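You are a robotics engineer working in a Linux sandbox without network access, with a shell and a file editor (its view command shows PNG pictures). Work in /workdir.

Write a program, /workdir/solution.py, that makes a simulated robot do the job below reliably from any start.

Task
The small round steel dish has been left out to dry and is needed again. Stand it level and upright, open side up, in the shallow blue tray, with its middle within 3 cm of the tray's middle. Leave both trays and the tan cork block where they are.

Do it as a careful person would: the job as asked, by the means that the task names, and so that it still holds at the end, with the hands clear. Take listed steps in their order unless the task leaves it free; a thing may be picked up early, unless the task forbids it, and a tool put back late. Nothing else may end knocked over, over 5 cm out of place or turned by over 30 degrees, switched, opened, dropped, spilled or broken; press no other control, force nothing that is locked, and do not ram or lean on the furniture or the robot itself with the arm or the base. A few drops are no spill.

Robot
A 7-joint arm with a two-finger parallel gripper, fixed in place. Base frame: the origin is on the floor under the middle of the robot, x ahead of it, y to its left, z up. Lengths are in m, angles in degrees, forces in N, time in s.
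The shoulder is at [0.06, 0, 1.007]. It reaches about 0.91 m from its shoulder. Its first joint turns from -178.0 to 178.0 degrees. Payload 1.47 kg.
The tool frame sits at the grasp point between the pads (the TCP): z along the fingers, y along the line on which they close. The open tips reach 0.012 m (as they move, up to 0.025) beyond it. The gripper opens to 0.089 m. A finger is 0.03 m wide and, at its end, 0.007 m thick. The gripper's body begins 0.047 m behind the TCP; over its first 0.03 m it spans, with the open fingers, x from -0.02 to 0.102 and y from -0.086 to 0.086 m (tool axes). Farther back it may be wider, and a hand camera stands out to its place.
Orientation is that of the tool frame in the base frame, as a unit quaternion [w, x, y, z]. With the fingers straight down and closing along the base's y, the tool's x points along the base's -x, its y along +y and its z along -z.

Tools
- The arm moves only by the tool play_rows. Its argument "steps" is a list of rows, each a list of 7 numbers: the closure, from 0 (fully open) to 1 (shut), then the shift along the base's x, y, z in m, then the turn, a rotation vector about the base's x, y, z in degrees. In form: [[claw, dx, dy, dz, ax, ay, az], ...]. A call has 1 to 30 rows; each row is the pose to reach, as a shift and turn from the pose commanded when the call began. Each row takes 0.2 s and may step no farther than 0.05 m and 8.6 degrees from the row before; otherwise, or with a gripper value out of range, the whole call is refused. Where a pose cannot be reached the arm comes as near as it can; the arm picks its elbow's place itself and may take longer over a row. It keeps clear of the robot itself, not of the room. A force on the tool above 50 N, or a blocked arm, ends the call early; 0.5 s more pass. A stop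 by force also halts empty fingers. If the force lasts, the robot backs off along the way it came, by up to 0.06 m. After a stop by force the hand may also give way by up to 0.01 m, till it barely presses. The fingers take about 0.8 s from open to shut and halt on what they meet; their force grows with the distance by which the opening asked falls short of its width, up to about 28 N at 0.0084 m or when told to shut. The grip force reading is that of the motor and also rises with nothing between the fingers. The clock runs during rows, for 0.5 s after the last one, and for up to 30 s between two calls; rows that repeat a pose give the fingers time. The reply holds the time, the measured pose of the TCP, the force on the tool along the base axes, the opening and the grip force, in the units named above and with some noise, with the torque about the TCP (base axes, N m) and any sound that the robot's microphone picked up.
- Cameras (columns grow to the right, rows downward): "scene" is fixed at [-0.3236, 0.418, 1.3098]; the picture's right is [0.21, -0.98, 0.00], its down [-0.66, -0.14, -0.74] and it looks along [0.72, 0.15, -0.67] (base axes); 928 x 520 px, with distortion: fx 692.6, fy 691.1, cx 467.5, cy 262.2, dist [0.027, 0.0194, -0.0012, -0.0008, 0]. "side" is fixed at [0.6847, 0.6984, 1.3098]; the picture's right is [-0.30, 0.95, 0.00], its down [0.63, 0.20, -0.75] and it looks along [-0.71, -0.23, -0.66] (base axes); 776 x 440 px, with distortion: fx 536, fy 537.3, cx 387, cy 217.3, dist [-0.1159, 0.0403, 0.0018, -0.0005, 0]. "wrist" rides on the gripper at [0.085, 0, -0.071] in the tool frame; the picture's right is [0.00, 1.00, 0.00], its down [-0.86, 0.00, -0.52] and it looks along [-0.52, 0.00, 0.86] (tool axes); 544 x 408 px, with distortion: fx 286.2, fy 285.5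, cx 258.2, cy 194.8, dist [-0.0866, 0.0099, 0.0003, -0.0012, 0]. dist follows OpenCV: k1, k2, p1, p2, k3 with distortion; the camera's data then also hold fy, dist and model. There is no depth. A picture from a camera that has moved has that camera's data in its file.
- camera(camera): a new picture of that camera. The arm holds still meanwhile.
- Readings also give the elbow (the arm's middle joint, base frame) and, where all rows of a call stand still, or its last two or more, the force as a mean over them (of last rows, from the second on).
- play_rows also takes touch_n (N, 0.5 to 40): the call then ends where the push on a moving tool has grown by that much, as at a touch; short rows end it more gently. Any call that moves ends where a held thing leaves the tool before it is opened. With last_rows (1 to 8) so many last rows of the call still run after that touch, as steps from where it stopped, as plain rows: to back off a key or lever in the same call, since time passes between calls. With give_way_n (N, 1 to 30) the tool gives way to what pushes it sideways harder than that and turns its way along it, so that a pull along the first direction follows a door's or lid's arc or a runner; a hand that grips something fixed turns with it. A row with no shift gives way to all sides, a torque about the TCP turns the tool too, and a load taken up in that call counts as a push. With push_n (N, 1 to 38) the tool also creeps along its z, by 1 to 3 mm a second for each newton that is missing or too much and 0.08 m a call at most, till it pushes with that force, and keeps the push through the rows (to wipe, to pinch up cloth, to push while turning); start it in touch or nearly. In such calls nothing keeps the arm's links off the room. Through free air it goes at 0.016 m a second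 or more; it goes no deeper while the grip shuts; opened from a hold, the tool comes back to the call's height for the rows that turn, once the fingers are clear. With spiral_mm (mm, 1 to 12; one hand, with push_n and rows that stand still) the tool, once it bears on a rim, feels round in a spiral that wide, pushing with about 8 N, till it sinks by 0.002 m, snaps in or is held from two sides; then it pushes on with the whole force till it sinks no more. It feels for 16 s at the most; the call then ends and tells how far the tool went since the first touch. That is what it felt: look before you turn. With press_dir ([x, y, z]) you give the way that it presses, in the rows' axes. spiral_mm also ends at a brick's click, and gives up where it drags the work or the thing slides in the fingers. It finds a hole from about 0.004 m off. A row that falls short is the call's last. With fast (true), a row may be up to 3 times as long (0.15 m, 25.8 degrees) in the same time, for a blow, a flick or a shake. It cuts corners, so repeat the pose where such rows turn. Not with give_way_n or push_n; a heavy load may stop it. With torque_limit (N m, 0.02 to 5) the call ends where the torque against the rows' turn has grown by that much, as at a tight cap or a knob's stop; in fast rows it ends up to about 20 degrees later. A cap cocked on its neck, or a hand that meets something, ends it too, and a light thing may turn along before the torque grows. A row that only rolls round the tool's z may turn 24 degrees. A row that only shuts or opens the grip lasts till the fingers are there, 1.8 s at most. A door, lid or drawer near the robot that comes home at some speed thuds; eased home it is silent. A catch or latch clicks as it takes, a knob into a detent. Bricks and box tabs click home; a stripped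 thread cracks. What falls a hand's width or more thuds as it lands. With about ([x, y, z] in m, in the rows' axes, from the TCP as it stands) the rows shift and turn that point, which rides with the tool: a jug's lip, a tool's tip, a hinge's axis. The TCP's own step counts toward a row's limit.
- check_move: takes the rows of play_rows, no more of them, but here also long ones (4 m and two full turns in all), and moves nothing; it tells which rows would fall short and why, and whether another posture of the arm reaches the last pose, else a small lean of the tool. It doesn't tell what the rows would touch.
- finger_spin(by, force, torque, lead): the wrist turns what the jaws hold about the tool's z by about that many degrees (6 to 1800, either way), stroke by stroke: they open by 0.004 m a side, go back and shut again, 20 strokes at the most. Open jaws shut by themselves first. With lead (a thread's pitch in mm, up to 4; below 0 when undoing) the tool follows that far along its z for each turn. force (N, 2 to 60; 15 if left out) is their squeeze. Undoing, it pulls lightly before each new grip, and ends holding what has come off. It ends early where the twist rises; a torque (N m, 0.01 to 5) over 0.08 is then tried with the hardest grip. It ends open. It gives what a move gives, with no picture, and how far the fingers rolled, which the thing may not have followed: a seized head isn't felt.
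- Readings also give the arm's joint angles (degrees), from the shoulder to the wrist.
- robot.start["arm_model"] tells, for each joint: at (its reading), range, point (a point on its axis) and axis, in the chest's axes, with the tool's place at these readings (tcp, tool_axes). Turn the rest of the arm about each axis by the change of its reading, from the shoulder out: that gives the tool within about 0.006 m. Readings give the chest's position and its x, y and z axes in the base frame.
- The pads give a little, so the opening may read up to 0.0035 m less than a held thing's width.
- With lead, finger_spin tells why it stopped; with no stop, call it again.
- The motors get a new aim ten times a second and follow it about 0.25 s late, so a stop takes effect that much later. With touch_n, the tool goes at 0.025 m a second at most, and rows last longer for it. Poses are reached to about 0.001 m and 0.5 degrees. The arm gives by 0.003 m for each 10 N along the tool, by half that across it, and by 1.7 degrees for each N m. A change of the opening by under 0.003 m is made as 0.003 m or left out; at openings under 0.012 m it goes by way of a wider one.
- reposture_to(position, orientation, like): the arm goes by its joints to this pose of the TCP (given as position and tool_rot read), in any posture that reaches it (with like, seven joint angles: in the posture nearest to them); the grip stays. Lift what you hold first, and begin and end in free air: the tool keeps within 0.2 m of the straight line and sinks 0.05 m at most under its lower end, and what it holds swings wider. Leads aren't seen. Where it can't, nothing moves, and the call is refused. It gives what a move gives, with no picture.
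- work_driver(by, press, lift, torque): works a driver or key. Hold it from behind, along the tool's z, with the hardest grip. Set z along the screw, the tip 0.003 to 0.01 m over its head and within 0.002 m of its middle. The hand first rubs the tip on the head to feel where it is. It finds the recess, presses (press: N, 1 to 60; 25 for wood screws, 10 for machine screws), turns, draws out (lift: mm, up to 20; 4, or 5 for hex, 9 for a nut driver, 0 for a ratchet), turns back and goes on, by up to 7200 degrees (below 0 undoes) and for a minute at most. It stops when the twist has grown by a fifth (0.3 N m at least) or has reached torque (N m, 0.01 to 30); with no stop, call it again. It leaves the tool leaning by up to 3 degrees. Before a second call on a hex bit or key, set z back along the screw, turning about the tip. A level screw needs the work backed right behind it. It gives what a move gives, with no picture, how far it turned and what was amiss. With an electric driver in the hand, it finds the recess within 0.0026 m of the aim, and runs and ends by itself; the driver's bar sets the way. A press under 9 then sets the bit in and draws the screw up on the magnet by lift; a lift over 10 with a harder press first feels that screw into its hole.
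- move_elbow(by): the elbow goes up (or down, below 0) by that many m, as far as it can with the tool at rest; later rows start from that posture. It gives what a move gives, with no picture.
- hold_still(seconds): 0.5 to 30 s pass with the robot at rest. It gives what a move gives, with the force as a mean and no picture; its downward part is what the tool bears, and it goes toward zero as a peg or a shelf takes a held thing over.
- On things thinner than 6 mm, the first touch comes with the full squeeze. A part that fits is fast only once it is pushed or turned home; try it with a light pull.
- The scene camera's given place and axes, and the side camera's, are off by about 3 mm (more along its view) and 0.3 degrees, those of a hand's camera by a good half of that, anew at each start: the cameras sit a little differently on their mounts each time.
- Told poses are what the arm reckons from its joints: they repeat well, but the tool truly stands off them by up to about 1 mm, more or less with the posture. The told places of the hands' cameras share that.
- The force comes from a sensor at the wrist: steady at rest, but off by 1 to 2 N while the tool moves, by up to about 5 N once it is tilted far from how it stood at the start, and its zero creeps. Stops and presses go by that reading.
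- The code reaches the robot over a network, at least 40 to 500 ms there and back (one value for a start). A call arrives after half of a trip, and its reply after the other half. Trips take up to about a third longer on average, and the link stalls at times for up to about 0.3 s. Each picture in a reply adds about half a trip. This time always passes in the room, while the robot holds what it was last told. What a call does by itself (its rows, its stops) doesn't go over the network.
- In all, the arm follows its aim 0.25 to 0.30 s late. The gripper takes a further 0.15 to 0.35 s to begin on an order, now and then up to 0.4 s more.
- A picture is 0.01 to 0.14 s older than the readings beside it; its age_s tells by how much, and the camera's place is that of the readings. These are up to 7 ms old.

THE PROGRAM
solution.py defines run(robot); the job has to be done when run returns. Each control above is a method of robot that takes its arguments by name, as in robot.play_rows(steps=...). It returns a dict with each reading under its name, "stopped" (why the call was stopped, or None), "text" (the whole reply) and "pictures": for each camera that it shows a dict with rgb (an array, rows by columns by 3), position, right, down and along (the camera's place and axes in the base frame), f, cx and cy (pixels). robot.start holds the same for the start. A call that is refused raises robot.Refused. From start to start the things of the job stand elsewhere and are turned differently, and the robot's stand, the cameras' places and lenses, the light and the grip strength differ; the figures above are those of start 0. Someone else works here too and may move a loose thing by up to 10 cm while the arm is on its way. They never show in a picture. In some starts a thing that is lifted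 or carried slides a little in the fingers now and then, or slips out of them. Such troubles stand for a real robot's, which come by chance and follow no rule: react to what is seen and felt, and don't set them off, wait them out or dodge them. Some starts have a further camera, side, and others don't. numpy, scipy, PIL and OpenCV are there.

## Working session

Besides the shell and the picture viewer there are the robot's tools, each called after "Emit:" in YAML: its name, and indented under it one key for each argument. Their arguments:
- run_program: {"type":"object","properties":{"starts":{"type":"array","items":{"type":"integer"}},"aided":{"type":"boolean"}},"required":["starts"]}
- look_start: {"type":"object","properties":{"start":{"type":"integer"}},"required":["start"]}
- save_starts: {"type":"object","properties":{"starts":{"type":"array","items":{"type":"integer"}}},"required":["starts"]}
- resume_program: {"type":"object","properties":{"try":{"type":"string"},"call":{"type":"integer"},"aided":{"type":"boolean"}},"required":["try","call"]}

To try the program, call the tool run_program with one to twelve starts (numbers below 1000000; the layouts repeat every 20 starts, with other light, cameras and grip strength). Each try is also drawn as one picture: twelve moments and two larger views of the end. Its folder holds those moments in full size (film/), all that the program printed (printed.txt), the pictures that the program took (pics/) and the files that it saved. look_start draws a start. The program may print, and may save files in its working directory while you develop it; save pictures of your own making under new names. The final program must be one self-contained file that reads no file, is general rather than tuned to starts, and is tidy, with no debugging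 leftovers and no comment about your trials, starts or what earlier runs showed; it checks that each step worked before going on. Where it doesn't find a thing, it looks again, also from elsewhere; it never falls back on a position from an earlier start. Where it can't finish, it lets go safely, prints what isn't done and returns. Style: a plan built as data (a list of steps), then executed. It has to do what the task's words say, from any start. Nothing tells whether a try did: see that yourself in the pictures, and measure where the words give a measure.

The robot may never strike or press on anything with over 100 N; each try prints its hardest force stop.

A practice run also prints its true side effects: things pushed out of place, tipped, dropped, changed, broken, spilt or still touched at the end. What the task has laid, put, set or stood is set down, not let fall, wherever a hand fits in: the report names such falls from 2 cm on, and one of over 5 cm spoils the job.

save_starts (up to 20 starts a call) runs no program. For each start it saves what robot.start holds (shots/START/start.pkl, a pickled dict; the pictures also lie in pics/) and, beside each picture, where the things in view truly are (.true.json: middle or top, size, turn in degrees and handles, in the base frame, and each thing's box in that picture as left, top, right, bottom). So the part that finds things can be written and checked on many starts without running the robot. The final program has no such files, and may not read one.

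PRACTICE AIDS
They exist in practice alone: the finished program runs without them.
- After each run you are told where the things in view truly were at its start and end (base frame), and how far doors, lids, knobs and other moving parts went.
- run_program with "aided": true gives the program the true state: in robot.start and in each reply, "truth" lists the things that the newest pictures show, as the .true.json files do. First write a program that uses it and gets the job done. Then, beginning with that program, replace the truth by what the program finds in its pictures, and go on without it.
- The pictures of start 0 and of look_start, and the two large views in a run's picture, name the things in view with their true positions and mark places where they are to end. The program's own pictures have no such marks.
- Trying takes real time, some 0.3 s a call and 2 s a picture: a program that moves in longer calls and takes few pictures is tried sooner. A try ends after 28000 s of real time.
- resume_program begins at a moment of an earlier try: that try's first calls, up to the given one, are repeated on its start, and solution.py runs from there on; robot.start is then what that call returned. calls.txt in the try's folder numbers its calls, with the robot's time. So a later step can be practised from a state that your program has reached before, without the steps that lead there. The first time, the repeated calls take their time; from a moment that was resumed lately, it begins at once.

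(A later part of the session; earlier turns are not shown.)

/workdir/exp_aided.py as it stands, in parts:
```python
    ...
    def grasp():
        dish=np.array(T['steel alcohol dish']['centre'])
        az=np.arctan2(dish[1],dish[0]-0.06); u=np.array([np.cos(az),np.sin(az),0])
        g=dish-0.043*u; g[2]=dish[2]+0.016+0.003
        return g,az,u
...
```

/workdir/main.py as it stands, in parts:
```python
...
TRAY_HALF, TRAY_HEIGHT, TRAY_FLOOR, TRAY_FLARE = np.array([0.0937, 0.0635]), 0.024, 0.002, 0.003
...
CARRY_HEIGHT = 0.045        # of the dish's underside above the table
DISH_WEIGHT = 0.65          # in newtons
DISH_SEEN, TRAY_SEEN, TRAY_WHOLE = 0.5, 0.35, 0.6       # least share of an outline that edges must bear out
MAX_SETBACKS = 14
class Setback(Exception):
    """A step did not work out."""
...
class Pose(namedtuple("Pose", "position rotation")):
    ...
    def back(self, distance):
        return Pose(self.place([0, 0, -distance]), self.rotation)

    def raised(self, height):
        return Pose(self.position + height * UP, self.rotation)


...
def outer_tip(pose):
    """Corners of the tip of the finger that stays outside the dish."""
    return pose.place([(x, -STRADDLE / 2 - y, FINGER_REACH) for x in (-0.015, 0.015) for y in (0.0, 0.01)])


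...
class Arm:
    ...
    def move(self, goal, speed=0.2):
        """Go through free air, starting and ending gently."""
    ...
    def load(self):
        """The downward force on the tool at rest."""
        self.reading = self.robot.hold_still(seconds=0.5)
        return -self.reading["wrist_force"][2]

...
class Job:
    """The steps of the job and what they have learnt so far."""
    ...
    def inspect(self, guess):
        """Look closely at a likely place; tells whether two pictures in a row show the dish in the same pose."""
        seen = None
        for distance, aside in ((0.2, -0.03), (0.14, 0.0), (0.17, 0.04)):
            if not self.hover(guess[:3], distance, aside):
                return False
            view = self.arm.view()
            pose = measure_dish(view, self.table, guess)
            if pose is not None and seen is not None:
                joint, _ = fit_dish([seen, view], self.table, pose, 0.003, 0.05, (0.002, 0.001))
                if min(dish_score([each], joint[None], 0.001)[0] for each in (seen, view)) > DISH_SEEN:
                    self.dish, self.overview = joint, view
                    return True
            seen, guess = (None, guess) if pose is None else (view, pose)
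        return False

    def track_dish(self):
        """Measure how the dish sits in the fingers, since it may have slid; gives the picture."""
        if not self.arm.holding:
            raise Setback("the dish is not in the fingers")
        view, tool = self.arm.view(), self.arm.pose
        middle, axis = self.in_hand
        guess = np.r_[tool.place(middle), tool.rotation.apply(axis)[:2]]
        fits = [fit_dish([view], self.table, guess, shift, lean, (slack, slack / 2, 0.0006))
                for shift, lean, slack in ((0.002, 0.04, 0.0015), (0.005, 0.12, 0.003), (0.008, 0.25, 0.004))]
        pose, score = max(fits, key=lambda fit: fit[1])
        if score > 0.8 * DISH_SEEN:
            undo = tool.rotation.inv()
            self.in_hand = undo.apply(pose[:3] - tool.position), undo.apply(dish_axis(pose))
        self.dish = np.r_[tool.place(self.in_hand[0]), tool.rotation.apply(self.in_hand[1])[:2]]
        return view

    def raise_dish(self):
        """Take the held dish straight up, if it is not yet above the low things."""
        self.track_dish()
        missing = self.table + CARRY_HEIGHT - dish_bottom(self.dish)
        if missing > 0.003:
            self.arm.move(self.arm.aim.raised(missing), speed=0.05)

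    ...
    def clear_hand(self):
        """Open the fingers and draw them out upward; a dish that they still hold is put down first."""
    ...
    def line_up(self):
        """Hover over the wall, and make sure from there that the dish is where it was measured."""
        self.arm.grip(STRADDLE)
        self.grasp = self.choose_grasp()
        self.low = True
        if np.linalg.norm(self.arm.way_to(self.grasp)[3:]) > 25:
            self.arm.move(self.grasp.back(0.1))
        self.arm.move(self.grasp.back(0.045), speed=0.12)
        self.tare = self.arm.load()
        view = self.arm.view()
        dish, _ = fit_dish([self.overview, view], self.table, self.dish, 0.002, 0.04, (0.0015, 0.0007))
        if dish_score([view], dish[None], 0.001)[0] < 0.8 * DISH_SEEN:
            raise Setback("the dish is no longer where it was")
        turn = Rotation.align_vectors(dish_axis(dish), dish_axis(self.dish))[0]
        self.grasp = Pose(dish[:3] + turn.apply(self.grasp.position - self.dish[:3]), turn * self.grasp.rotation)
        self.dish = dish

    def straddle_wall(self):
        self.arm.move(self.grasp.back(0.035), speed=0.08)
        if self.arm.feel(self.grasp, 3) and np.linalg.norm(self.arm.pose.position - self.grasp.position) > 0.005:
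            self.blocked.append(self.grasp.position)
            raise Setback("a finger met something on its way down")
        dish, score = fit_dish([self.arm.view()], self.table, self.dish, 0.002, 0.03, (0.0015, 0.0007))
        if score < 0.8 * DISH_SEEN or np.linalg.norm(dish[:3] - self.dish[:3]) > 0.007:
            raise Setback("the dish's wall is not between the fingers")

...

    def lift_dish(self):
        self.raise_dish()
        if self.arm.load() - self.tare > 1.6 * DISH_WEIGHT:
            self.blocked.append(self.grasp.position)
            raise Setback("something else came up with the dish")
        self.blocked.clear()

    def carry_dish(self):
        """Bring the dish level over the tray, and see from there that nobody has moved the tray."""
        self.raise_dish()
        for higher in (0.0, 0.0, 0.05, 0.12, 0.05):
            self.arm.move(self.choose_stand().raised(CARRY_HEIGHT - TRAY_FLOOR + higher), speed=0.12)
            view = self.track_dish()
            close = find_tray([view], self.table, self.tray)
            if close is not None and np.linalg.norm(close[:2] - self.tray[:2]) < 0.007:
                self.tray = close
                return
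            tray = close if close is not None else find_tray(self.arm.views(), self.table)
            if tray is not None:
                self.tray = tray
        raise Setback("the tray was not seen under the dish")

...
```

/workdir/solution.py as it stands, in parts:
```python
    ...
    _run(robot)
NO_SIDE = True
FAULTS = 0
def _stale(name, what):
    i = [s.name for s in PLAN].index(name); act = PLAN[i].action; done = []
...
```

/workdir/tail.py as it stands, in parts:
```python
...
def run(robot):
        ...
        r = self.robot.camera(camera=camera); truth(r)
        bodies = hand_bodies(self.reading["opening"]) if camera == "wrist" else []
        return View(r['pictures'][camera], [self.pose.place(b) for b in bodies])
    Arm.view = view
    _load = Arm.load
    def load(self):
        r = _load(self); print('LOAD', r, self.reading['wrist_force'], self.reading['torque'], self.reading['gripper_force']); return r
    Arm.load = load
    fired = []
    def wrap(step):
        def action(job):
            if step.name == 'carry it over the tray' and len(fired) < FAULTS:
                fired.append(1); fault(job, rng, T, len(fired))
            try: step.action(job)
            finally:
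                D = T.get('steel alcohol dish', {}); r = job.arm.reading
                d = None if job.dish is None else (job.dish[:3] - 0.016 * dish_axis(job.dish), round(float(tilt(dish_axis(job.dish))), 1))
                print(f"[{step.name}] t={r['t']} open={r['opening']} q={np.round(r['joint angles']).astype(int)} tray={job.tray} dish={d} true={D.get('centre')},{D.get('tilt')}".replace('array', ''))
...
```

```bash
cd /workdir && grep -n '10[3-9]\.[0-9] s\|11[0-4]\.[0-9] s' runs/011_start33/calls.txt | cut -c1-250 | head; sed -n 55,70p runs/011_start33/calls.txt | cut -c1-200;  grep -B6 -A3 'pinch.*open=0.0072' runs/007_start22/out.txt | sed 's/q=.*dish=/dish=/' | cut -c1-160
```

```text
70:70 105.4 s play_rows
71:71 105.8 s camera
72:72 108.8 s play_rows
73:73 109.1 s camera
74:74 110.2 s check_move
75:75 114.5 s play_rows
76:76 114.8 s camera
55 75.7 s camera
56 76.4 s check_move
57 79.3 s play_rows
58 79.7 s camera
59 81.1 s check_move
60 82.8 s play_rows
61 83.2 s camera
62 86.4 s play_rows
63 86.8 s check_move
64 91.1 s play_rows
65 93.0 s play_rows
66 93.4 s camera
67 95.5 s play_rows
68 98.6 s play_rows
69 99.0 s camera
70 105.4 s play_rows
Could not carry it over the tray: injected.
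[clear the hand] t=94.4 open=0.0888 dish=(([0.2693, 0.663 , 0.7743]), 20.7) true=[0.268, 0.663, 0.775],20
[find the blue tray] t=99.1 open=0.0888 dish=(([0.2693, 0.663 , 0.7743]), 20.7) true=[0.16, 0.667, 0.732],31
[find the dish] t=105.0 open=0.0888 dish=(([0.1631, 0.6682, 0.7296]), 30.3) true=[0.16, 0.667, 0.732],31
[line up with its wall] t=118.2 open=0.0245 dish=(([0.1607, 0.6669, 0.7338]), 31.0) true=[0.16, 0.667, 0.732],31
[straddle the wall] t=124.0 open=0.0245 dish=(([0.1607, 0.6669, 0.7338]), 31.0) true=[0.16, 0.667, 0.732],31
[pinch the wall] t=126.7 open=0.0072 dish=(([0.1607, 0.6669, 0.7338]), 31.0) true=[0.16, 0.667, 0.732],31
[lift the dish] t=130.2 open=0.0072 dish=(([0.1621, 0.6664, 0.7749]), 28.3) true=[0.162, 0.667, 0.776],29
[carry it over the tray] t=135.5 open=0.0072 dish=(([0.0923, 0.5791, 0.761 ]), 1.5) true=[0.092, 0.578, 0.76],1
[set it down] t=141.5 open=0.0072 dish=(([0.0917, 0.5802, 0.7182]), 0.7) true=[0.09, 0.579, 0.719],1
```

```bash
cd /workdir && sed -i 's/hold_still(seconds=0.5)/hold_still(seconds=1.0)/; s/> 1.6 \* DISH_WEIGHT/> DISH_WEIGHT + 0.5/' main.py && cat main.py - > solution.py <<'E'


_run = run
def run(robot):
    job = Job(robot); arm = job.arm
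    arm.cameras = ['scene', 'wrist']
    robot.start['pictures'] = {}
    arm.claw = 1.0; job.low = True
    job.tray = np.array([0.0306, 0.5408, 0.7009, 0.5438])
    print([arm.load() for _ in range(3)])
    arm.move(arm.aim.raised(0.043), speed=0.05)
    print([arm.load() for _ in range(6)], arm.reading['opening'])
    job.clear_hand()
    print([arm.load() for _ in range(6)])
E
```

```text
(no output)
```

Emit:
resume_program:
  try: "runs/011_start33"
  call: 70

```text
start 33: the program ran to its end; ended at 148 s after 21 calls; force stops 0; side effects: none; picture: runs/013_start33/film.png
truly, at the start (base frame, m): steel alcohol dish middle [0.23, 0.68, 0.742], turned 0.0 degrees; board tray top [0.034, 0.543, 0.702], turned -149.0 degrees
truly, at the end (base frame, m): steel alcohol dish middle [0.239, 0.681, 0.73], turned 11.0 degrees; board tray top [0.034, 0.543, 0.702], turned -149.0 degrees; grey scrap tray middle [0.29, 0.646, 0.712], turned -4.0 degrees; cork sanding block middle [0.315, 0.644, 0.715], turned -12.0 degrees; blue board tray middle [0.034, 0.543, 0.712], turned -149.0 degrees; foil tape strip middle [0.221, 0.985, 0.952], turned -16.0 degrees; stripped phone frame middle [0.262, 0.99, 0.953], turned -16.0 degrees; charging board middle [0.202, 1.007, 0.954], turned -16.0 degrees; foil tape tail middle [0.226, 1.004, 0.952], turned to -0.2 degrees (shut 0.0, open 100.0); foil tape tail middle [0.231, 1.02, 0.952], turned to 0.2 degrees (shut 0.0, open 100.0); curved tweezers middle [0.186, 1.034, 0.951], turned 35.0 degrees; curved tweezers arm middle [0.175, 1.031, 0.956], turned to -0.0 degrees (shut 0.0, open 4.0); gold phone back cover middle [0.368, 1.009, 0.961], turned -57.0 degrees; pliers handle middle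 [0.091, 1.039, 0.963], turned to 0.0 degrees (shut 0.0, open 38.0); black antenna bracket middle [0.146, 1.079, 0.951], turned 0.0 degrees; black phone back cover middle [-0.117, 0.909, 0.702], turned 38.0 degrees
truly, parts that move: foil tape tail turns from 0 (shut) to 100 (open) degrees: -0.2 at the start, -0.2 to -0.2 on the way, -0.2 at the end; foil tape tail turns from 0 (shut) to 100 (open) degrees: 0.2 at the start, 0.2 to 0.2 on the way, 0.2 at the end; curved tweezers arm turns from 0 (shut) to 4 (open) degrees: -0 at the start, -0 to -0 on the way, -0 at the end; pliers handle turns from 0 (shut) to 38 (open) degrees: 0 at the start, 0 to 0 on the way, 0 at the end; foil tape tail turns from 0 (shut) to 100 (open) degrees: -0.2 at the start, -0.2 to -0.2 on the way, -0.2 at the end
[-0.0, 0.1, 0.2]
[1.3, 1.3, 1.2, 1.2, 1.3, 1.3] 0.0076
[-0.2, -0.2, -0.1, -0.1, -0.1, -0.1]
```

```bash
cd /workdir && sed -i 's/^DISH_WEIGHT = 0.65 /DISH_WEIGHT = 0.7  /; s/> DISH_WEIGHT + 0.5/> DISH_WEIGHT + 0.4/' main.py && python - <<'E'
t=open('tail.py').read()
t=t.replace("    fired = []\n","""    S = []
    _fit, _score, _ft = fit_dish, dish_score, fit_tray
    def fd(*a):
        r = _fit(*a); S.append(('f', r[1])); return r
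    def ds(views, poses, slack):
        r = _score(views, poses, slack)
        if len(poses) == 1 and sys._getframe(1).f_code.co_name != 'score': S.append(('s', r[0]))
        return r
    def ft(*a):
        r = _ft(*a); S.append(('t', r[1])); return r
    globals().update(fit_dish=fd, dish_score=ds, fit_tray=ft)
    fired = []
""")
t=t.replace("                D = T.get(","                if S: print('  SC', step.name, ' '.join(f'{k}{v:.2f}' for k, v in S[-9:])); S.clear()\n                D = T.get(")
open('tail.py','w').write(t)
open('f_none.py','w').write('NO_SIDE = True\nFAULTS = 0\n')
E
cat main.py tail.py f_none.py > solution.py; python -c "import solution"
```

```text
(no output)
```

Emit:
run_program:
  starts: [42,45,49,56,58,59,65,68,77,79]
  aided: true

```text
start 42: the program ran to its end; ended at 44 s after 38 calls; force stops 0; side effects: none; picture: runs/014_start42/film.png
truly, at the start (base frame, m): steel alcohol dish middle [0.28, 0.68, 0.742], turned 0.0 degrees; board tray top [0.091, 0.579, 0.702], turned -127.0 degrees
truly, at the end (base frame, m): steel alcohol dish middle [0.091, 0.579, 0.718], turned -24.0 degrees; board tray top [0.091, 0.579, 0.702], turned -127.0 degrees; blue board tray middle [0.091, 0.579, 0.712], turned -127.0 degrees; grey scrap tray middle [0.34, 0.65, 0.712], turned 0.0 degrees; cork sanding block middle [0.348, 0.65, 0.715], turned 0.0 degrees; empty red can middle [-0.254, 0.766, 0.768], turned -42.0 degrees; small ivory phone shell middle [-0.101, 0.879, 0.709], turned -5.0 degrees; white backlight panel middle [-0.126, 0.867, 0.713], turned -38.0 degrees
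truly, parts that move: foil tape tail turns from 0 (shut) to 100 (open) degrees: -0.2 at the start, -0.2 to -0.2 on the way, -0.2 at the end; foil tape tail turns from 0 (shut) to 100 (open) degrees: 0.2 at the start, 0.2 to 0.2 on the way, 0.2 at the end; curved tweezers arm turns from 0 (shut) to 4 (open) degrees: -0 at the start, -0 to -0 on the way, -0 at the end; pliers handle turns from 0 (shut) to 38 (open) degrees: 0 at the start, 0 to 0 on the way, 0 at the end

start 45: the program ran to its end; ended at 48 s after 37 calls; force stops 0; side effects: none; picture: runs/014_start45/film.png
truly, at the start (base frame, m): steel alcohol dish middle [0.679, 0.283, 0.742], turned -45.0 degrees; board tray top [0.305, 0.513, 0.702], turned 169.0 degrees; blue board tray middle [0.305, 0.513, 0.712], turned 169.0 degrees
truly, at the end (base frame, m): steel alcohol dish middle [0.304, 0.515, 0.718], turned -54.0 degrees; board tray top [0.305, 0.513, 0.702], turned 169.0 degrees; blue board tray middle [0.305, 0.513, 0.712], turned 169.0 degrees; empty red can middle [0.362, 0.722, 0.768], turned -87.0 degrees; white backlight panel middle [0.524, 0.703, 0.713], turned -83.0 degrees; white tablet back cover middle [0.501, 0.745, 0.707], turned -44.0 degrees; small ivory phone shell middle [0.549, 0.693, 0.709], turned -50.0 degrees; half-peeled display middle [0.521, 0.739, 0.712], turned -77.0 degrees; black phone back cover middle [0.595, 0.69, 0.702], turned -7.0 degrees
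truly, parts that move: foil tape tail turns from 0 (shut) to 100 (open) degrees: -0.2 at the start, -0.2 to -0.2 on the way, -0.2 at the end; foil tape tail turns from 0 (shut) to 100 (open) degrees: 0.2 at the start, 0.2 to 0.2 on the way, 0.2 at the end; curved tweezers arm turns from 0 (shut) to 4 (open) degrees: -0 at the start, -0 to -0 on the way, -0 at the end; pliers handle turns from 0 (shut) to 38 (open) degrees: 0 at the start, 0 to 0 on the way, 0 at the end

start 49: the program ran to its end; ended at 62 s after 38 calls; force stops 0; side effects: none; picture: runs/014_start49/film.png
truly, at the start (base frame, m): steel alcohol dish middle [0.28, 0.68, 0.742], turned 0.0 degrees; board tray top [0.028, 0.547, 0.702], turned -18.0 degrees; cork sanding block middle [0.348, 0.65, 0.715], turned 0.0 degrees; grey scrap tray middle [0.34, 0.65, 0.712], turned 0.0 degrees; blue board tray middle [0.028, 0.547, 0.712], turned -18.0 degrees
truly, at the end (base frame, m): steel alcohol dish middle [0.027, 0.544, 0.718], turned -21.0 degrees; board tray top [0.028, 0.546, 0.702], turned -18.0 degrees; blue board tray middle [0.028, 0.546, 0.712], turned -18.0 degrees; grey scrap tray middle [0.34, 0.65, 0.712], turned 0.0 degrees; cork sanding block middle [0.348, 0.65, 0.715], turned 0.0 degrees; empty red can middle [-0.254, 0.766, 0.768], turned -42.0 degrees; white backlight panel middle [-0.126, 0.867, 0.713], turned -38.0 degrees; small ivory phone shell middle [-0.101, 0.879, 0.709], turned -5.0 degrees
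truly, parts that move: curved tweezers arm turns from 0 (shut) to 4 (open) degrees: -0 at the start, -0 to -0 on the way, -0 at the end; pliers handle turns from 0 (shut) to 38 (open) degrees: 0 at the start, 0 to 0 on the way, 0 at the end

start 56: the program ran to its end; ended at 40 s after 37 calls; force stops 0; side effects: none; picture: runs/014_start56/film.png
truly, at the start (base frame, m): steel alcohol dish middle [0.18, 0.73, 0.742], turned 0.0 degrees; board tray top [0.007, 0.72, 0.702], turned 28.0 degrees; cork sanding block middle [0.248, 0.7, 0.715], turned 0.0 degrees; grey scrap tray middle [0.24, 0.7, 0.712], turned 0.0 degrees
truly, at the end (base frame, m): steel alcohol dish middle [0.006, 0.72, 0.718], turned -1.0 degrees; board tray top [0.007, 0.72, 0.702], turned 28.0 degrees; blue board tray middle [0.007, 0.72, 0.712], turned 28.0 degrees; grey scrap tray middle [0.24, 0.7, 0.712], turned 0.0 degrees; cork sanding block middle [0.248, 0.7, 0.715], turned 0.0 degrees; small ivory phone shell middle [-0.201, 0.929, 0.709], turned -5.0 degrees; white backlight panel middle [-0.226, 0.917, 0.713], turned -38.0 degrees; black phone back cover middle [-0.167, 0.959, 0.702], turned 38.0 degrees; empty red can middle [-0.354, 0.816, 0.768], turned -42.0 degrees; half-peeled display middle [-0.254, 0.942, 0.712], turned -32.0 degrees; white tablet back cover middle [-0.272, 0.931, 0.707], turned 1.0 degrees; foil tape strip middle [0.171, 1.035, 0.952], turned -16.0 degrees; charging board middle [0.152, 1.057, 0.954], turned -16.0 degrees; pliers handle middle [0.041, 1.089, 0.963], turned to 0.0 degrees (shut 0.0, open 38.0); foil tape tail middle [0.176, 1.054, 0.952], turned to -0.2 degrees (shut 0.0, open 100.0); stripped phone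 frame middle [0.212, 1.04, 0.953], turned -16.0 degrees
truly, parts that move: pliers handle turns from 0 (shut) to 38 (open) degrees: 0 at the start, 0 to 0 on the way, 0 at the end; foil tape tail turns from 0 (shut) to 100 (open) degrees: -0.2 at the start, -0.2 to -0.2 on the way, -0.2 at the end; foil tape tail turns from 0 (shut) to 100 (open) degrees: -0.2 at the start, -0.2 to -0.2 on the way, -0.2 at the end; foil tape tail turns from 0 (shut) to 100 (open) degrees: 0.2 at the start, 0.2 to 0.2 on the way, 0.2 at the end; curved tweezers arm turns from 0 (shut) to 4 (open) degrees: -0 at the start, -0 to -0 on the way, -0 at the end

start 58: the program ran to its end; ended at 54 s after 38 calls; force stops 0; side effects: none; picture: runs/014_start58/film.png
truly, at the start (base frame, m): steel alcohol dish middle [0.28, 0.68, 0.742], turned 0.0 degrees; board tray top [0.081, 0.492, 0.702], turned -179.0 degrees; blue board tray middle [0.081, 0.492, 0.712], turned -179.0 degrees; empty red can middle [-0.254, 0.766, 0.768], turned -42.0 degrees
truly, at the end (base frame, m): steel alcohol dish middle [0.079, 0.492, 0.718], turned -58.0 degrees; board tray top [0.081, 0.492, 0.702], turned -179.0 degrees; blue board tray middle [0.081, 0.492, 0.712], turned -179.0 degrees; grey scrap tray middle [0.34, 0.65, 0.712], turned 0.0 degrees; cork sanding block middle [0.349, 0.65, 0.715], turned 0.0 degrees
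truly, parts that move: pliers handle turns from 0 (shut) to 38 (open) degrees: 0 at the start, 0 to 0 on the way, 0 at the end

start 59: the program ran to its end; ended at 55 s after 39 calls; force stops 0; side effects: none; picture: runs/014_start59/film.png
truly, at the start (base frame, m): steel alcohol dish middle [0.644, 0.248, 0.742], turned -45.0 degrees; board tray top [0.23, 0.453, 0.702], turned -75.0 degrees; cork sanding block middle [0.67, 0.178, 0.715], turned -45.0 degrees; grey scrap tray middle [0.665, 0.184, 0.712], turned -45.0 degrees
truly, at the end (base frame, m): steel alcohol dish middle [0.23, 0.453, 0.718], turned -38.0 degrees; board tray top [0.23, 0.453, 0.702], turned -75.0 degrees; blue board tray middle [0.23, 0.453, 0.712], turned -75.0 degrees; empty red can middle [0.327, 0.686, 0.768], turned -87.0 degrees; white backlight panel middle [0.489, 0.667, 0.713], turned -83.0 degrees; small ivory phone shell middle [0.514, 0.658, 0.709], turned -50.0 degrees; white tablet back cover middle [0.466, 0.709, 0.707], turned -44.0 degrees; half-peeled display middle [0.486, 0.704, 0.712], turned -77.0 degrees
truly, parts that move: curved tweezers arm turns from 0 (shut) to 4 (open) degrees: -0 at the start, -0 to -0 on the way, -0 at the end; pliers handle turns from 0 (shut) to 38 (open) degrees: 0 at the start, 0 to 0 on the way, 0 at the end

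start 65: the program ran to its end; ended at 44 s after 37 calls; force stops 0; side effects: none; picture: runs/014_start65/film.png
truly, at the start (base frame, m): steel alcohol dish middle [0.679, 0.283, 0.742], turned -45.0 degrees; board tray top [0.305, 0.513, 0.702], turned 169.0 degrees; blue board tray middle [0.305, 0.513, 0.712], turned 169.0 degrees
truly, at the end (base frame, m): steel alcohol dish middle [0.305, 0.513, 0.718], turned -35.0 degrees; board tray top [0.305, 0.513, 0.702], turned 169.0 degrees; blue board tray middle [0.305, 0.513, 0.712], turned 169.0 degrees; empty red can middle [0.362, 0.721, 0.768], turned -87.0 degrees; white backlight panel middle [0.524, 0.702, 0.713], turned -83.0 degrees; white tablet back cover middle [0.501, 0.744, 0.707], turned -44.0 degrees; small ivory phone shell middle [0.55, 0.693, 0.709], turned -50.0 degrees; half-peeled display middle [0.522, 0.739, 0.712], turned -77.0 degrees; black phone back cover middle [0.595, 0.69, 0.702], turned -7.0 degrees
truly, parts that move: foil tape tail turns from 0 (shut) to 100 (open) degrees: -0.2 at the start, -0.2 to -0.2 on the way, -0.2 at the end; foil tape tail turns from 0 (shut) to 100 (open) degrees: 0.2 at the start, 0.2 to 0.2 on the way, 0.2 at the end; curved tweezers arm turns from 0 (shut) to 4 (open) degrees: -0 at the start, -0 to -0 on the way, -0 at the end; pliers handle turns from 0 (shut) to 38 (open) degrees: 0 at the start, 0 to 0 on the way, 0 at the end

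start 68: the program ran to its end; ended at 53 s after 38 calls; force stops 0; side effects: none; picture: runs/014_start68/film.png
truly, at the start (base frame, m): steel alcohol dish middle [0.18, 0.68, 0.742], turned 0.0 degrees; board tray top [-0.011, 0.592, 0.702], turned -131.0 degrees; cork sanding block middle [0.248, 0.65, 0.715], turned 0.0 degrees; grey scrap tray middle [0.24, 0.65, 0.712], turned 0.0 degrees
truly, at the end (base frame, m): steel alcohol dish middle [-0.012, 0.591, 0.718], turned -19.0 degrees; board tray top [-0.011, 0.592, 0.702], turned -131.0 degrees; blue board tray middle [-0.011, 0.592, 0.712], turned -131.0 degrees; grey scrap tray middle [0.24, 0.65, 0.712], turned 0.0 degrees; cork sanding block middle [0.248, 0.65, 0.715], turned 0.0 degrees; small ivory phone shell middle [-0.201, 0.879, 0.709], turned -5.0 degrees; white backlight panel middle [-0.226, 0.867, 0.713], turned -38.0 degrees; empty red can middle [-0.354, 0.766, 0.768], turned -42.0 degrees; black phone back cover middle [-0.167, 0.909, 0.702], turned 38.0 degrees
truly, parts that move: foil tape tail turns from 0 (shut) to 100 (open) degrees: -0.2 at the start, -0.2 to -0.2 on the way, -0.2 at the end; foil tape tail turns from 0 (shut) to 100 (open) degrees: 0.2 at the start, 0.2 to 0.2 on the way, 0.2 at the end; curved tweezers arm turns from 0 (shut) to 4 (open) degrees: -0 at the start, -0 to -0 on the way, -0 at the end; pliers handle turns from 0 (shut) to 38 (open) degrees: 0 at the start, 0 to 0 on the way, 0 at the end

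start 77: the program ran to its end; ended at 39 s after 37 calls; force stops 0; side effects: none; picture: runs/014_start77/film.png
truly, at the start (base frame, m): steel alcohol dish middle [0.28, 0.68, 0.742], turned 0.0 degrees; board tray top [0.11, 0.615, 0.702], turned -115.0 degrees; blue board tray middle [0.11, 0.615, 0.712], turned -115.0 degrees; grey scrap tray middle [0.34, 0.65, 0.712], turned 0.0 degrees; cork sanding block middle [0.348, 0.65, 0.715], turned 0.0 degrees
truly, at the end (base frame, m): steel alcohol dish middle [0.109, 0.615, 0.718], turned -3.0 degrees; board tray top [0.11, 0.615, 0.702], turned -115.0 degrees; blue board tray middle [0.11, 0.615, 0.712], turned -115.0 degrees; grey scrap tray middle [0.34, 0.65, 0.712], turned 0.0 degrees; cork sanding block middle [0.348, 0.65, 0.715], turned 0.0 degrees; small ivory phone shell middle [-0.101, 0.879, 0.709], turned -5.0 degrees; white backlight panel middle [-0.126, 0.867, 0.713], turned -38.0 degrees; empty red can middle [-0.254, 0.766, 0.768], turned -42.0 degrees; black phone back cover middle [-0.067, 0.909, 0.702], turned 38.0 degrees
truly, parts that move: foil tape tail turns from 0 (shut) to 100 (open) degrees: -0.2 at the start, -0.2 to -0.2 on the way, -0.2 at the end; foil tape tail turns from 0 (shut) to 100 (open) degrees: 0.2 at the start, 0.2 to 0.2 on the way, 0.2 at the end; curved tweezers arm turns from 0 (shut) to 4 (open) degrees: -0 at the start, -0 to -0 on the way, -0 at the end; pliers handle turns from 0 (shut) to 38 (open) degrees: 0 at the start, 0 to 0 on the way, 0 at the end

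start 79: the program ran to its end; ended at 63 s after 37 calls; force stops 0; side effects: none; picture: runs/014_start79/film.png
truly, at the start (base frame, m): steel alcohol dish middle [0.644, 0.248, 0.742], turned -45.0 degrees; board tray top [0.23, 0.453, 0.702], turned -75.0 degrees; cork sanding block middle [0.67, 0.178, 0.715], turned -45.0 degrees; grey scrap tray middle [0.665, 0.184, 0.712], turned -45.0 degrees; blue board tray middle [0.23, 0.453, 0.712], turned -75.0 degrees
truly, at the end (base frame, m): steel alcohol dish middle [0.23, 0.451, 0.718], turned -20.0 degrees; board tray top [0.23, 0.453, 0.702], turned -75.0 degrees; blue board tray middle [0.23, 0.453, 0.712], turned -75.0 degrees; empty red can middle [0.327, 0.686, 0.768], turned -87.0 degrees; white backlight panel middle [0.489, 0.667, 0.713], turned -83.0 degrees; small ivory phone shell middle [0.514, 0.658, 0.709], turned -50.0 degrees; white tablet back cover middle [0.466, 0.709, 0.707], turned -44.0 degrees; half-peeled display middle [0.486, 0.704, 0.712], turned -77.0 degrees
truly, parts that move: foil tape tail turns from 0 (shut) to 100 (open) degrees: -0.2 at the start, -0.2 to -0.2 on the way, -0.2 at the end; foil tape tail turns from 0 (shut) to 100 (open) degrees: 0.2 at the start, 0.2 to 0.2 on the way, 0.2 at the end; curved tweezers arm turns from 0 (shut) to 4 (open) degrees: -0 at the start, -0 to -0 on the way, -0 at the end; pliers handle turns from 0 (shut) to 38 (open) degrees: 0 at the start, 0 to 0 on the way, 0 at the end
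```

```bash
cd /workdir && grep -h Could runs/014*/out.txt; for st in 'find the blue' 'find the dish' 'line up' straddle 'lift the' 'carry it' 'set it' 'check the'; do echo "== $st"; grep -h "SC $st" runs/014*/out.txt | sed 's/  SC [a-z ]* \([fst][-0-9]\)/\1/' | awk '{s=""; for(i=(NF>7?NF-6:1);i<=NF;i++) s=s" "$i; print s}' | paste -sd'|' ; done; grep -h 'LOAD' runs/014*/out.txt | cut -d' ' -f2 | paste -sd' '; grep -h 'pinch' runs/014*/out.txt | sed 's/.*open=\([0-9.]*\).*dish=/\1 /' | cut -c1-100
```

```text
== find the blue
 t0.91 t0.97| t0.90 t0.64 t0.88| t0.84 t0.95| t0.93 t0.94| t0.80 t0.67 t0.90| t0.94 t0.96| t0.77 t0.70 t0.93| t0.89 t0.94| t0.82 t0.87 t0.94| t0.78 t0.96
== find the dish
 f0.73 f0.73 f0.73 f0.73 f0.78 s0.77 s0.78| f0.68 f0.68 f0.68 f0.68 f0.71 s0.68 s0.74| f0.69 f0.69 f0.69 f0.69 f0.69 s0.65 s0.73| f0.71 f0.71 f0.71 f0.71 f0.72 s0.67 s0.76| f0.66 f0.66 f0.66 f0.66 f0.69 s0.68 s0.71| f0.79 f0.78 f0.79 f0.78 f0.83 s0.80 s0.86| f0.77 f0.77 f0.77 f0.77 f0.79 s0.77 s0.82| f0.72 f0.72 f0.72 f0.72 f0.75 s0.74 s0.77| f0.78 f0.77 f0.77 f0.77 f0.84 s0.84 s0.84| f0.73 f0.72 f0.72 f0.72 f0.77 s0.75 s0.79
== line up
 f0.71 s0.84| f0.73 s0.89| f0.53 s0.66| f0.73 s0.88| f0.56 s0.66| f0.75 s0.83| f0.83 s0.96| f0.63 s0.70| f0.80 s0.90| f0.77 s0.88
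== straddle
 f0.83| f0.82| f0.75| f0.90| f0.72| f0.83| f0.94| f0.80| f0.90| f0.87
== lift the
 f0.85 f0.85 f0.84| f0.83 f0.83 f0.82| f0.73 f0.73 f0.73| f0.88 f0.88 f0.88| f0.71 f0.71 f0.71| f0.87 f0.87 f0.87| f0.91 f0.91 f0.90| f0.81 f0.81 f0.81| f0.94 f0.94 f0.93| f0.88 f0.87 f0.87
== carry it
 f0.81 f0.81 f0.88 f0.88 f0.87 t0.58 t0.58| f0.74 f0.74 f0.83 f0.83 f0.83 t0.50 t0.50| f0.68 f0.68 f0.82 f0.82 f0.82 t0.49 t0.49| f0.85 f0.85 f0.89 f0.89 f0.89 t0.46 t0.46| f0.64 f0.64 f0.71 f0.73 f0.72 t0.46 t0.46| f0.82 f0.82 f0.87 f0.86 f0.86 t0.61 t0.61| f0.86 f0.83 f0.90 f0.90 f0.88 t0.54 t0.54| f0.79 f0.80 f0.90 f0.90 f0.90 t0.53 t0.53| f0.87 f0.87 f0.91 f0.90 f0.90 t0.59 t0.59| f0.79 f0.77 f0.78 f0.77 f0.77 t0.62 t0.62
== set it
 f0.88 f0.88 f0.88| f0.78 f0.78 f0.77| f0.76 f0.73 f0.76| f0.90 f0.90 f0.90| f0.81 f0.80 f0.80| f0.86 f0.86 f0.86| f0.88 f0.87 f0.86| f0.88 f0.88 f0.88| f0.92 f0.92 f0.92| f0.78 f0.78 f0.78
== check the
 f0.95 f0.95 f0.81 f0.81 f0.81 f0.81 f0.81| f0.86 f0.86 f0.71 f0.71 f0.71 f0.71 f0.71| f0.93 f0.93 f0.70 f0.70 f0.70 f0.70 f0.70| f0.97 f0.97 f0.82 f0.82 f0.82 f0.82 f0.82| f0.83 f0.83 f0.64 f0.64 f0.64 f0.64 f0.64| f0.92 f0.92 f0.72 f0.72 f0.72 f0.72 f0.72| f0.98 f0.98 f0.85 f0.86 f0.86 f0.86 f0.86| f0.95 f0.95 f0.83 f0.83 f0.83 f0.83 f0.83| f0.96 f0.96 f0.85 f0.86 f0.85 f0.85 f0.85| f0.90 f0.90 f0.74 f0.74 f0.73 f0.74 f0.73
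-0.2 0.6 -0.1 0.6 0.1 0.8 -0.0 0.9 -0.0 0.8 -0.3 0.6 -0.2 0.9 -0.0 0.7 -0.1 0.5 0.2 0.6
0.0065 (([0.2792, 0.6791, 0.7437]), 2.5) true=[0.28, 0.68, 0.742],3
0.0061 (([0.6787, 0.2843, 0.7418]), 3.6) true=[0.679, 0.283, 0.742],3
0.0063 (([0.2822, 0.6773, 0.7387]), 1.7) true=[0.28, 0.68, 0.742],3
0.0065 (([0.1802, 0.7292, 0.7433]), 3.0) true=[0.18, 0.73, 0.742],3
0.0059 (([0.2821, 0.6808, 0.7433]), 4.7) true=[0.28, 0.68, 0.742],3
0.0064 (([0.6432, 0.2463, 0.7442]), 2.9) true=[0.644, 0.248, 0.742],3
0.0065 (([0.6794, 0.2818, 0.7424]), 3.3) true=[0.679, 0.283, 0.742],3
0.0061 (([0.1786, 0.6784, 0.741 ]), 4.0) true=[0.18, 0.68, 0.742],3
0.0061 (([0.2774, 0.6789, 0.7448]), 3.3) true=[0.28, 0.68, 0.742],3
0.0059 (([0.6441, 0.246 , 0.7404]), 3.8) true=[0.644, 0.248, 0.742],3
```

```bash
cd /workdir && python - <<'E'
s=open('main.py').read()
s=s.replace("= 0.5, 0.35, 0.6  ","= 0.45, 0.35, 0.6 ").replace("0.8 * DISH_SEEN","DISH_SEEN")
s=s.replace('''        self.tare = self.arm.load()
        view = self.arm.view()''','''        view = self.arm.view()''')
s=s.replace('''        self.arm.move(self.grasp.back(0.035), speed=0.08)
''','''        self.arm.move(self.grasp.back(0.035), speed=0.08)
        self.tare = self.arm.load()
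''')
a=s.index('    def lift_dish'); b=s.index('    def carry_dish')
s=s[:a]+'''    def lift_dish(self):
        """Lift the dish; after a pinch low enough to catch a tray's wall too, tell by the weight if it did."""
        self.raise_dish()
        weight = self.arm.load() - self.tare
        if not self.arm.holding:
            raise Setback("it did not come up with the fingers")
        if outer_tip(self.grasp)[:, 2].min() < self.table + TRAY_HEIGHT + 0.003 and weight > DISH_WEIGHT + 0.4:
            self.blocked.append(self.grasp.position)
            raise Setback("something else came up with it")
        self.blocked.clear()

'''+s[b:]
open('main.py','w').write(s)
E
cp main.py solution.py; python -m pyflakes solution.py 2>&1 | head; awk 'length>120' solution.py; sed -n 1,34p solution.py
```

```text
python3.13: No module named pyflakes
"""Stand the steel dish in the middle of the blue tray.

The dish is about as wide as the open jaws, so it is pinched by its wall, one finger inside and one
outside. Dish and tray are found by fitting their outlines to the edges in the pictures.
"""
from collections import namedtuple

import cv2
import numpy as np
from scipy.ndimage import maximum_filter
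from scipy.spatial.transform import Rotation

UP = np.array([0.0, 0.0, 1.0])
SHOULDER = np.array([0.06, 0.0, 1.007])

# Shapes, in metres and degrees.
RIM_RADIUS, FOOT_RADIUS, DISH_HEIGHT, WALL_FLARE = 0.0431, 0.0383, 0.032, 8.0
INNER_RADIUS, INNER_DEPTH = 0.0378, 0.0276      # the line where the dish's wall curves into its floor
TRAY_HALF, TRAY_HEIGHT, TRAY_FLOOR, TRAY_FLARE = np.array([0.0937, 0.0635]), 0.024, 0.002, 0.003
FULL_OPENING, FINGER_REACH = 0.089, 0.025

# Ways of working.
STRADDLE = 0.025            # opening with which the fingers pass along the wall
PINCH_DEPTH = 0.022         # of the finger tips below the rim
HELD_OPENING = (0.002, 0.013)
LOW_THINGS = 0.032          # height under which a finger may meet a tray's wall or the cork
CARRY_HEIGHT = 0.045        # of the dish's underside above the table
DISH_WEIGHT = 0.7           # in newtons
DISH_SEEN, TRAY_SEEN, TRAY_WHOLE = 0.45, 0.35, 0.6      # least share of an outline that edges must bear out
MAX_SETBACKS = 14


class Setback(Exception):
    """A step did not work out."""
```

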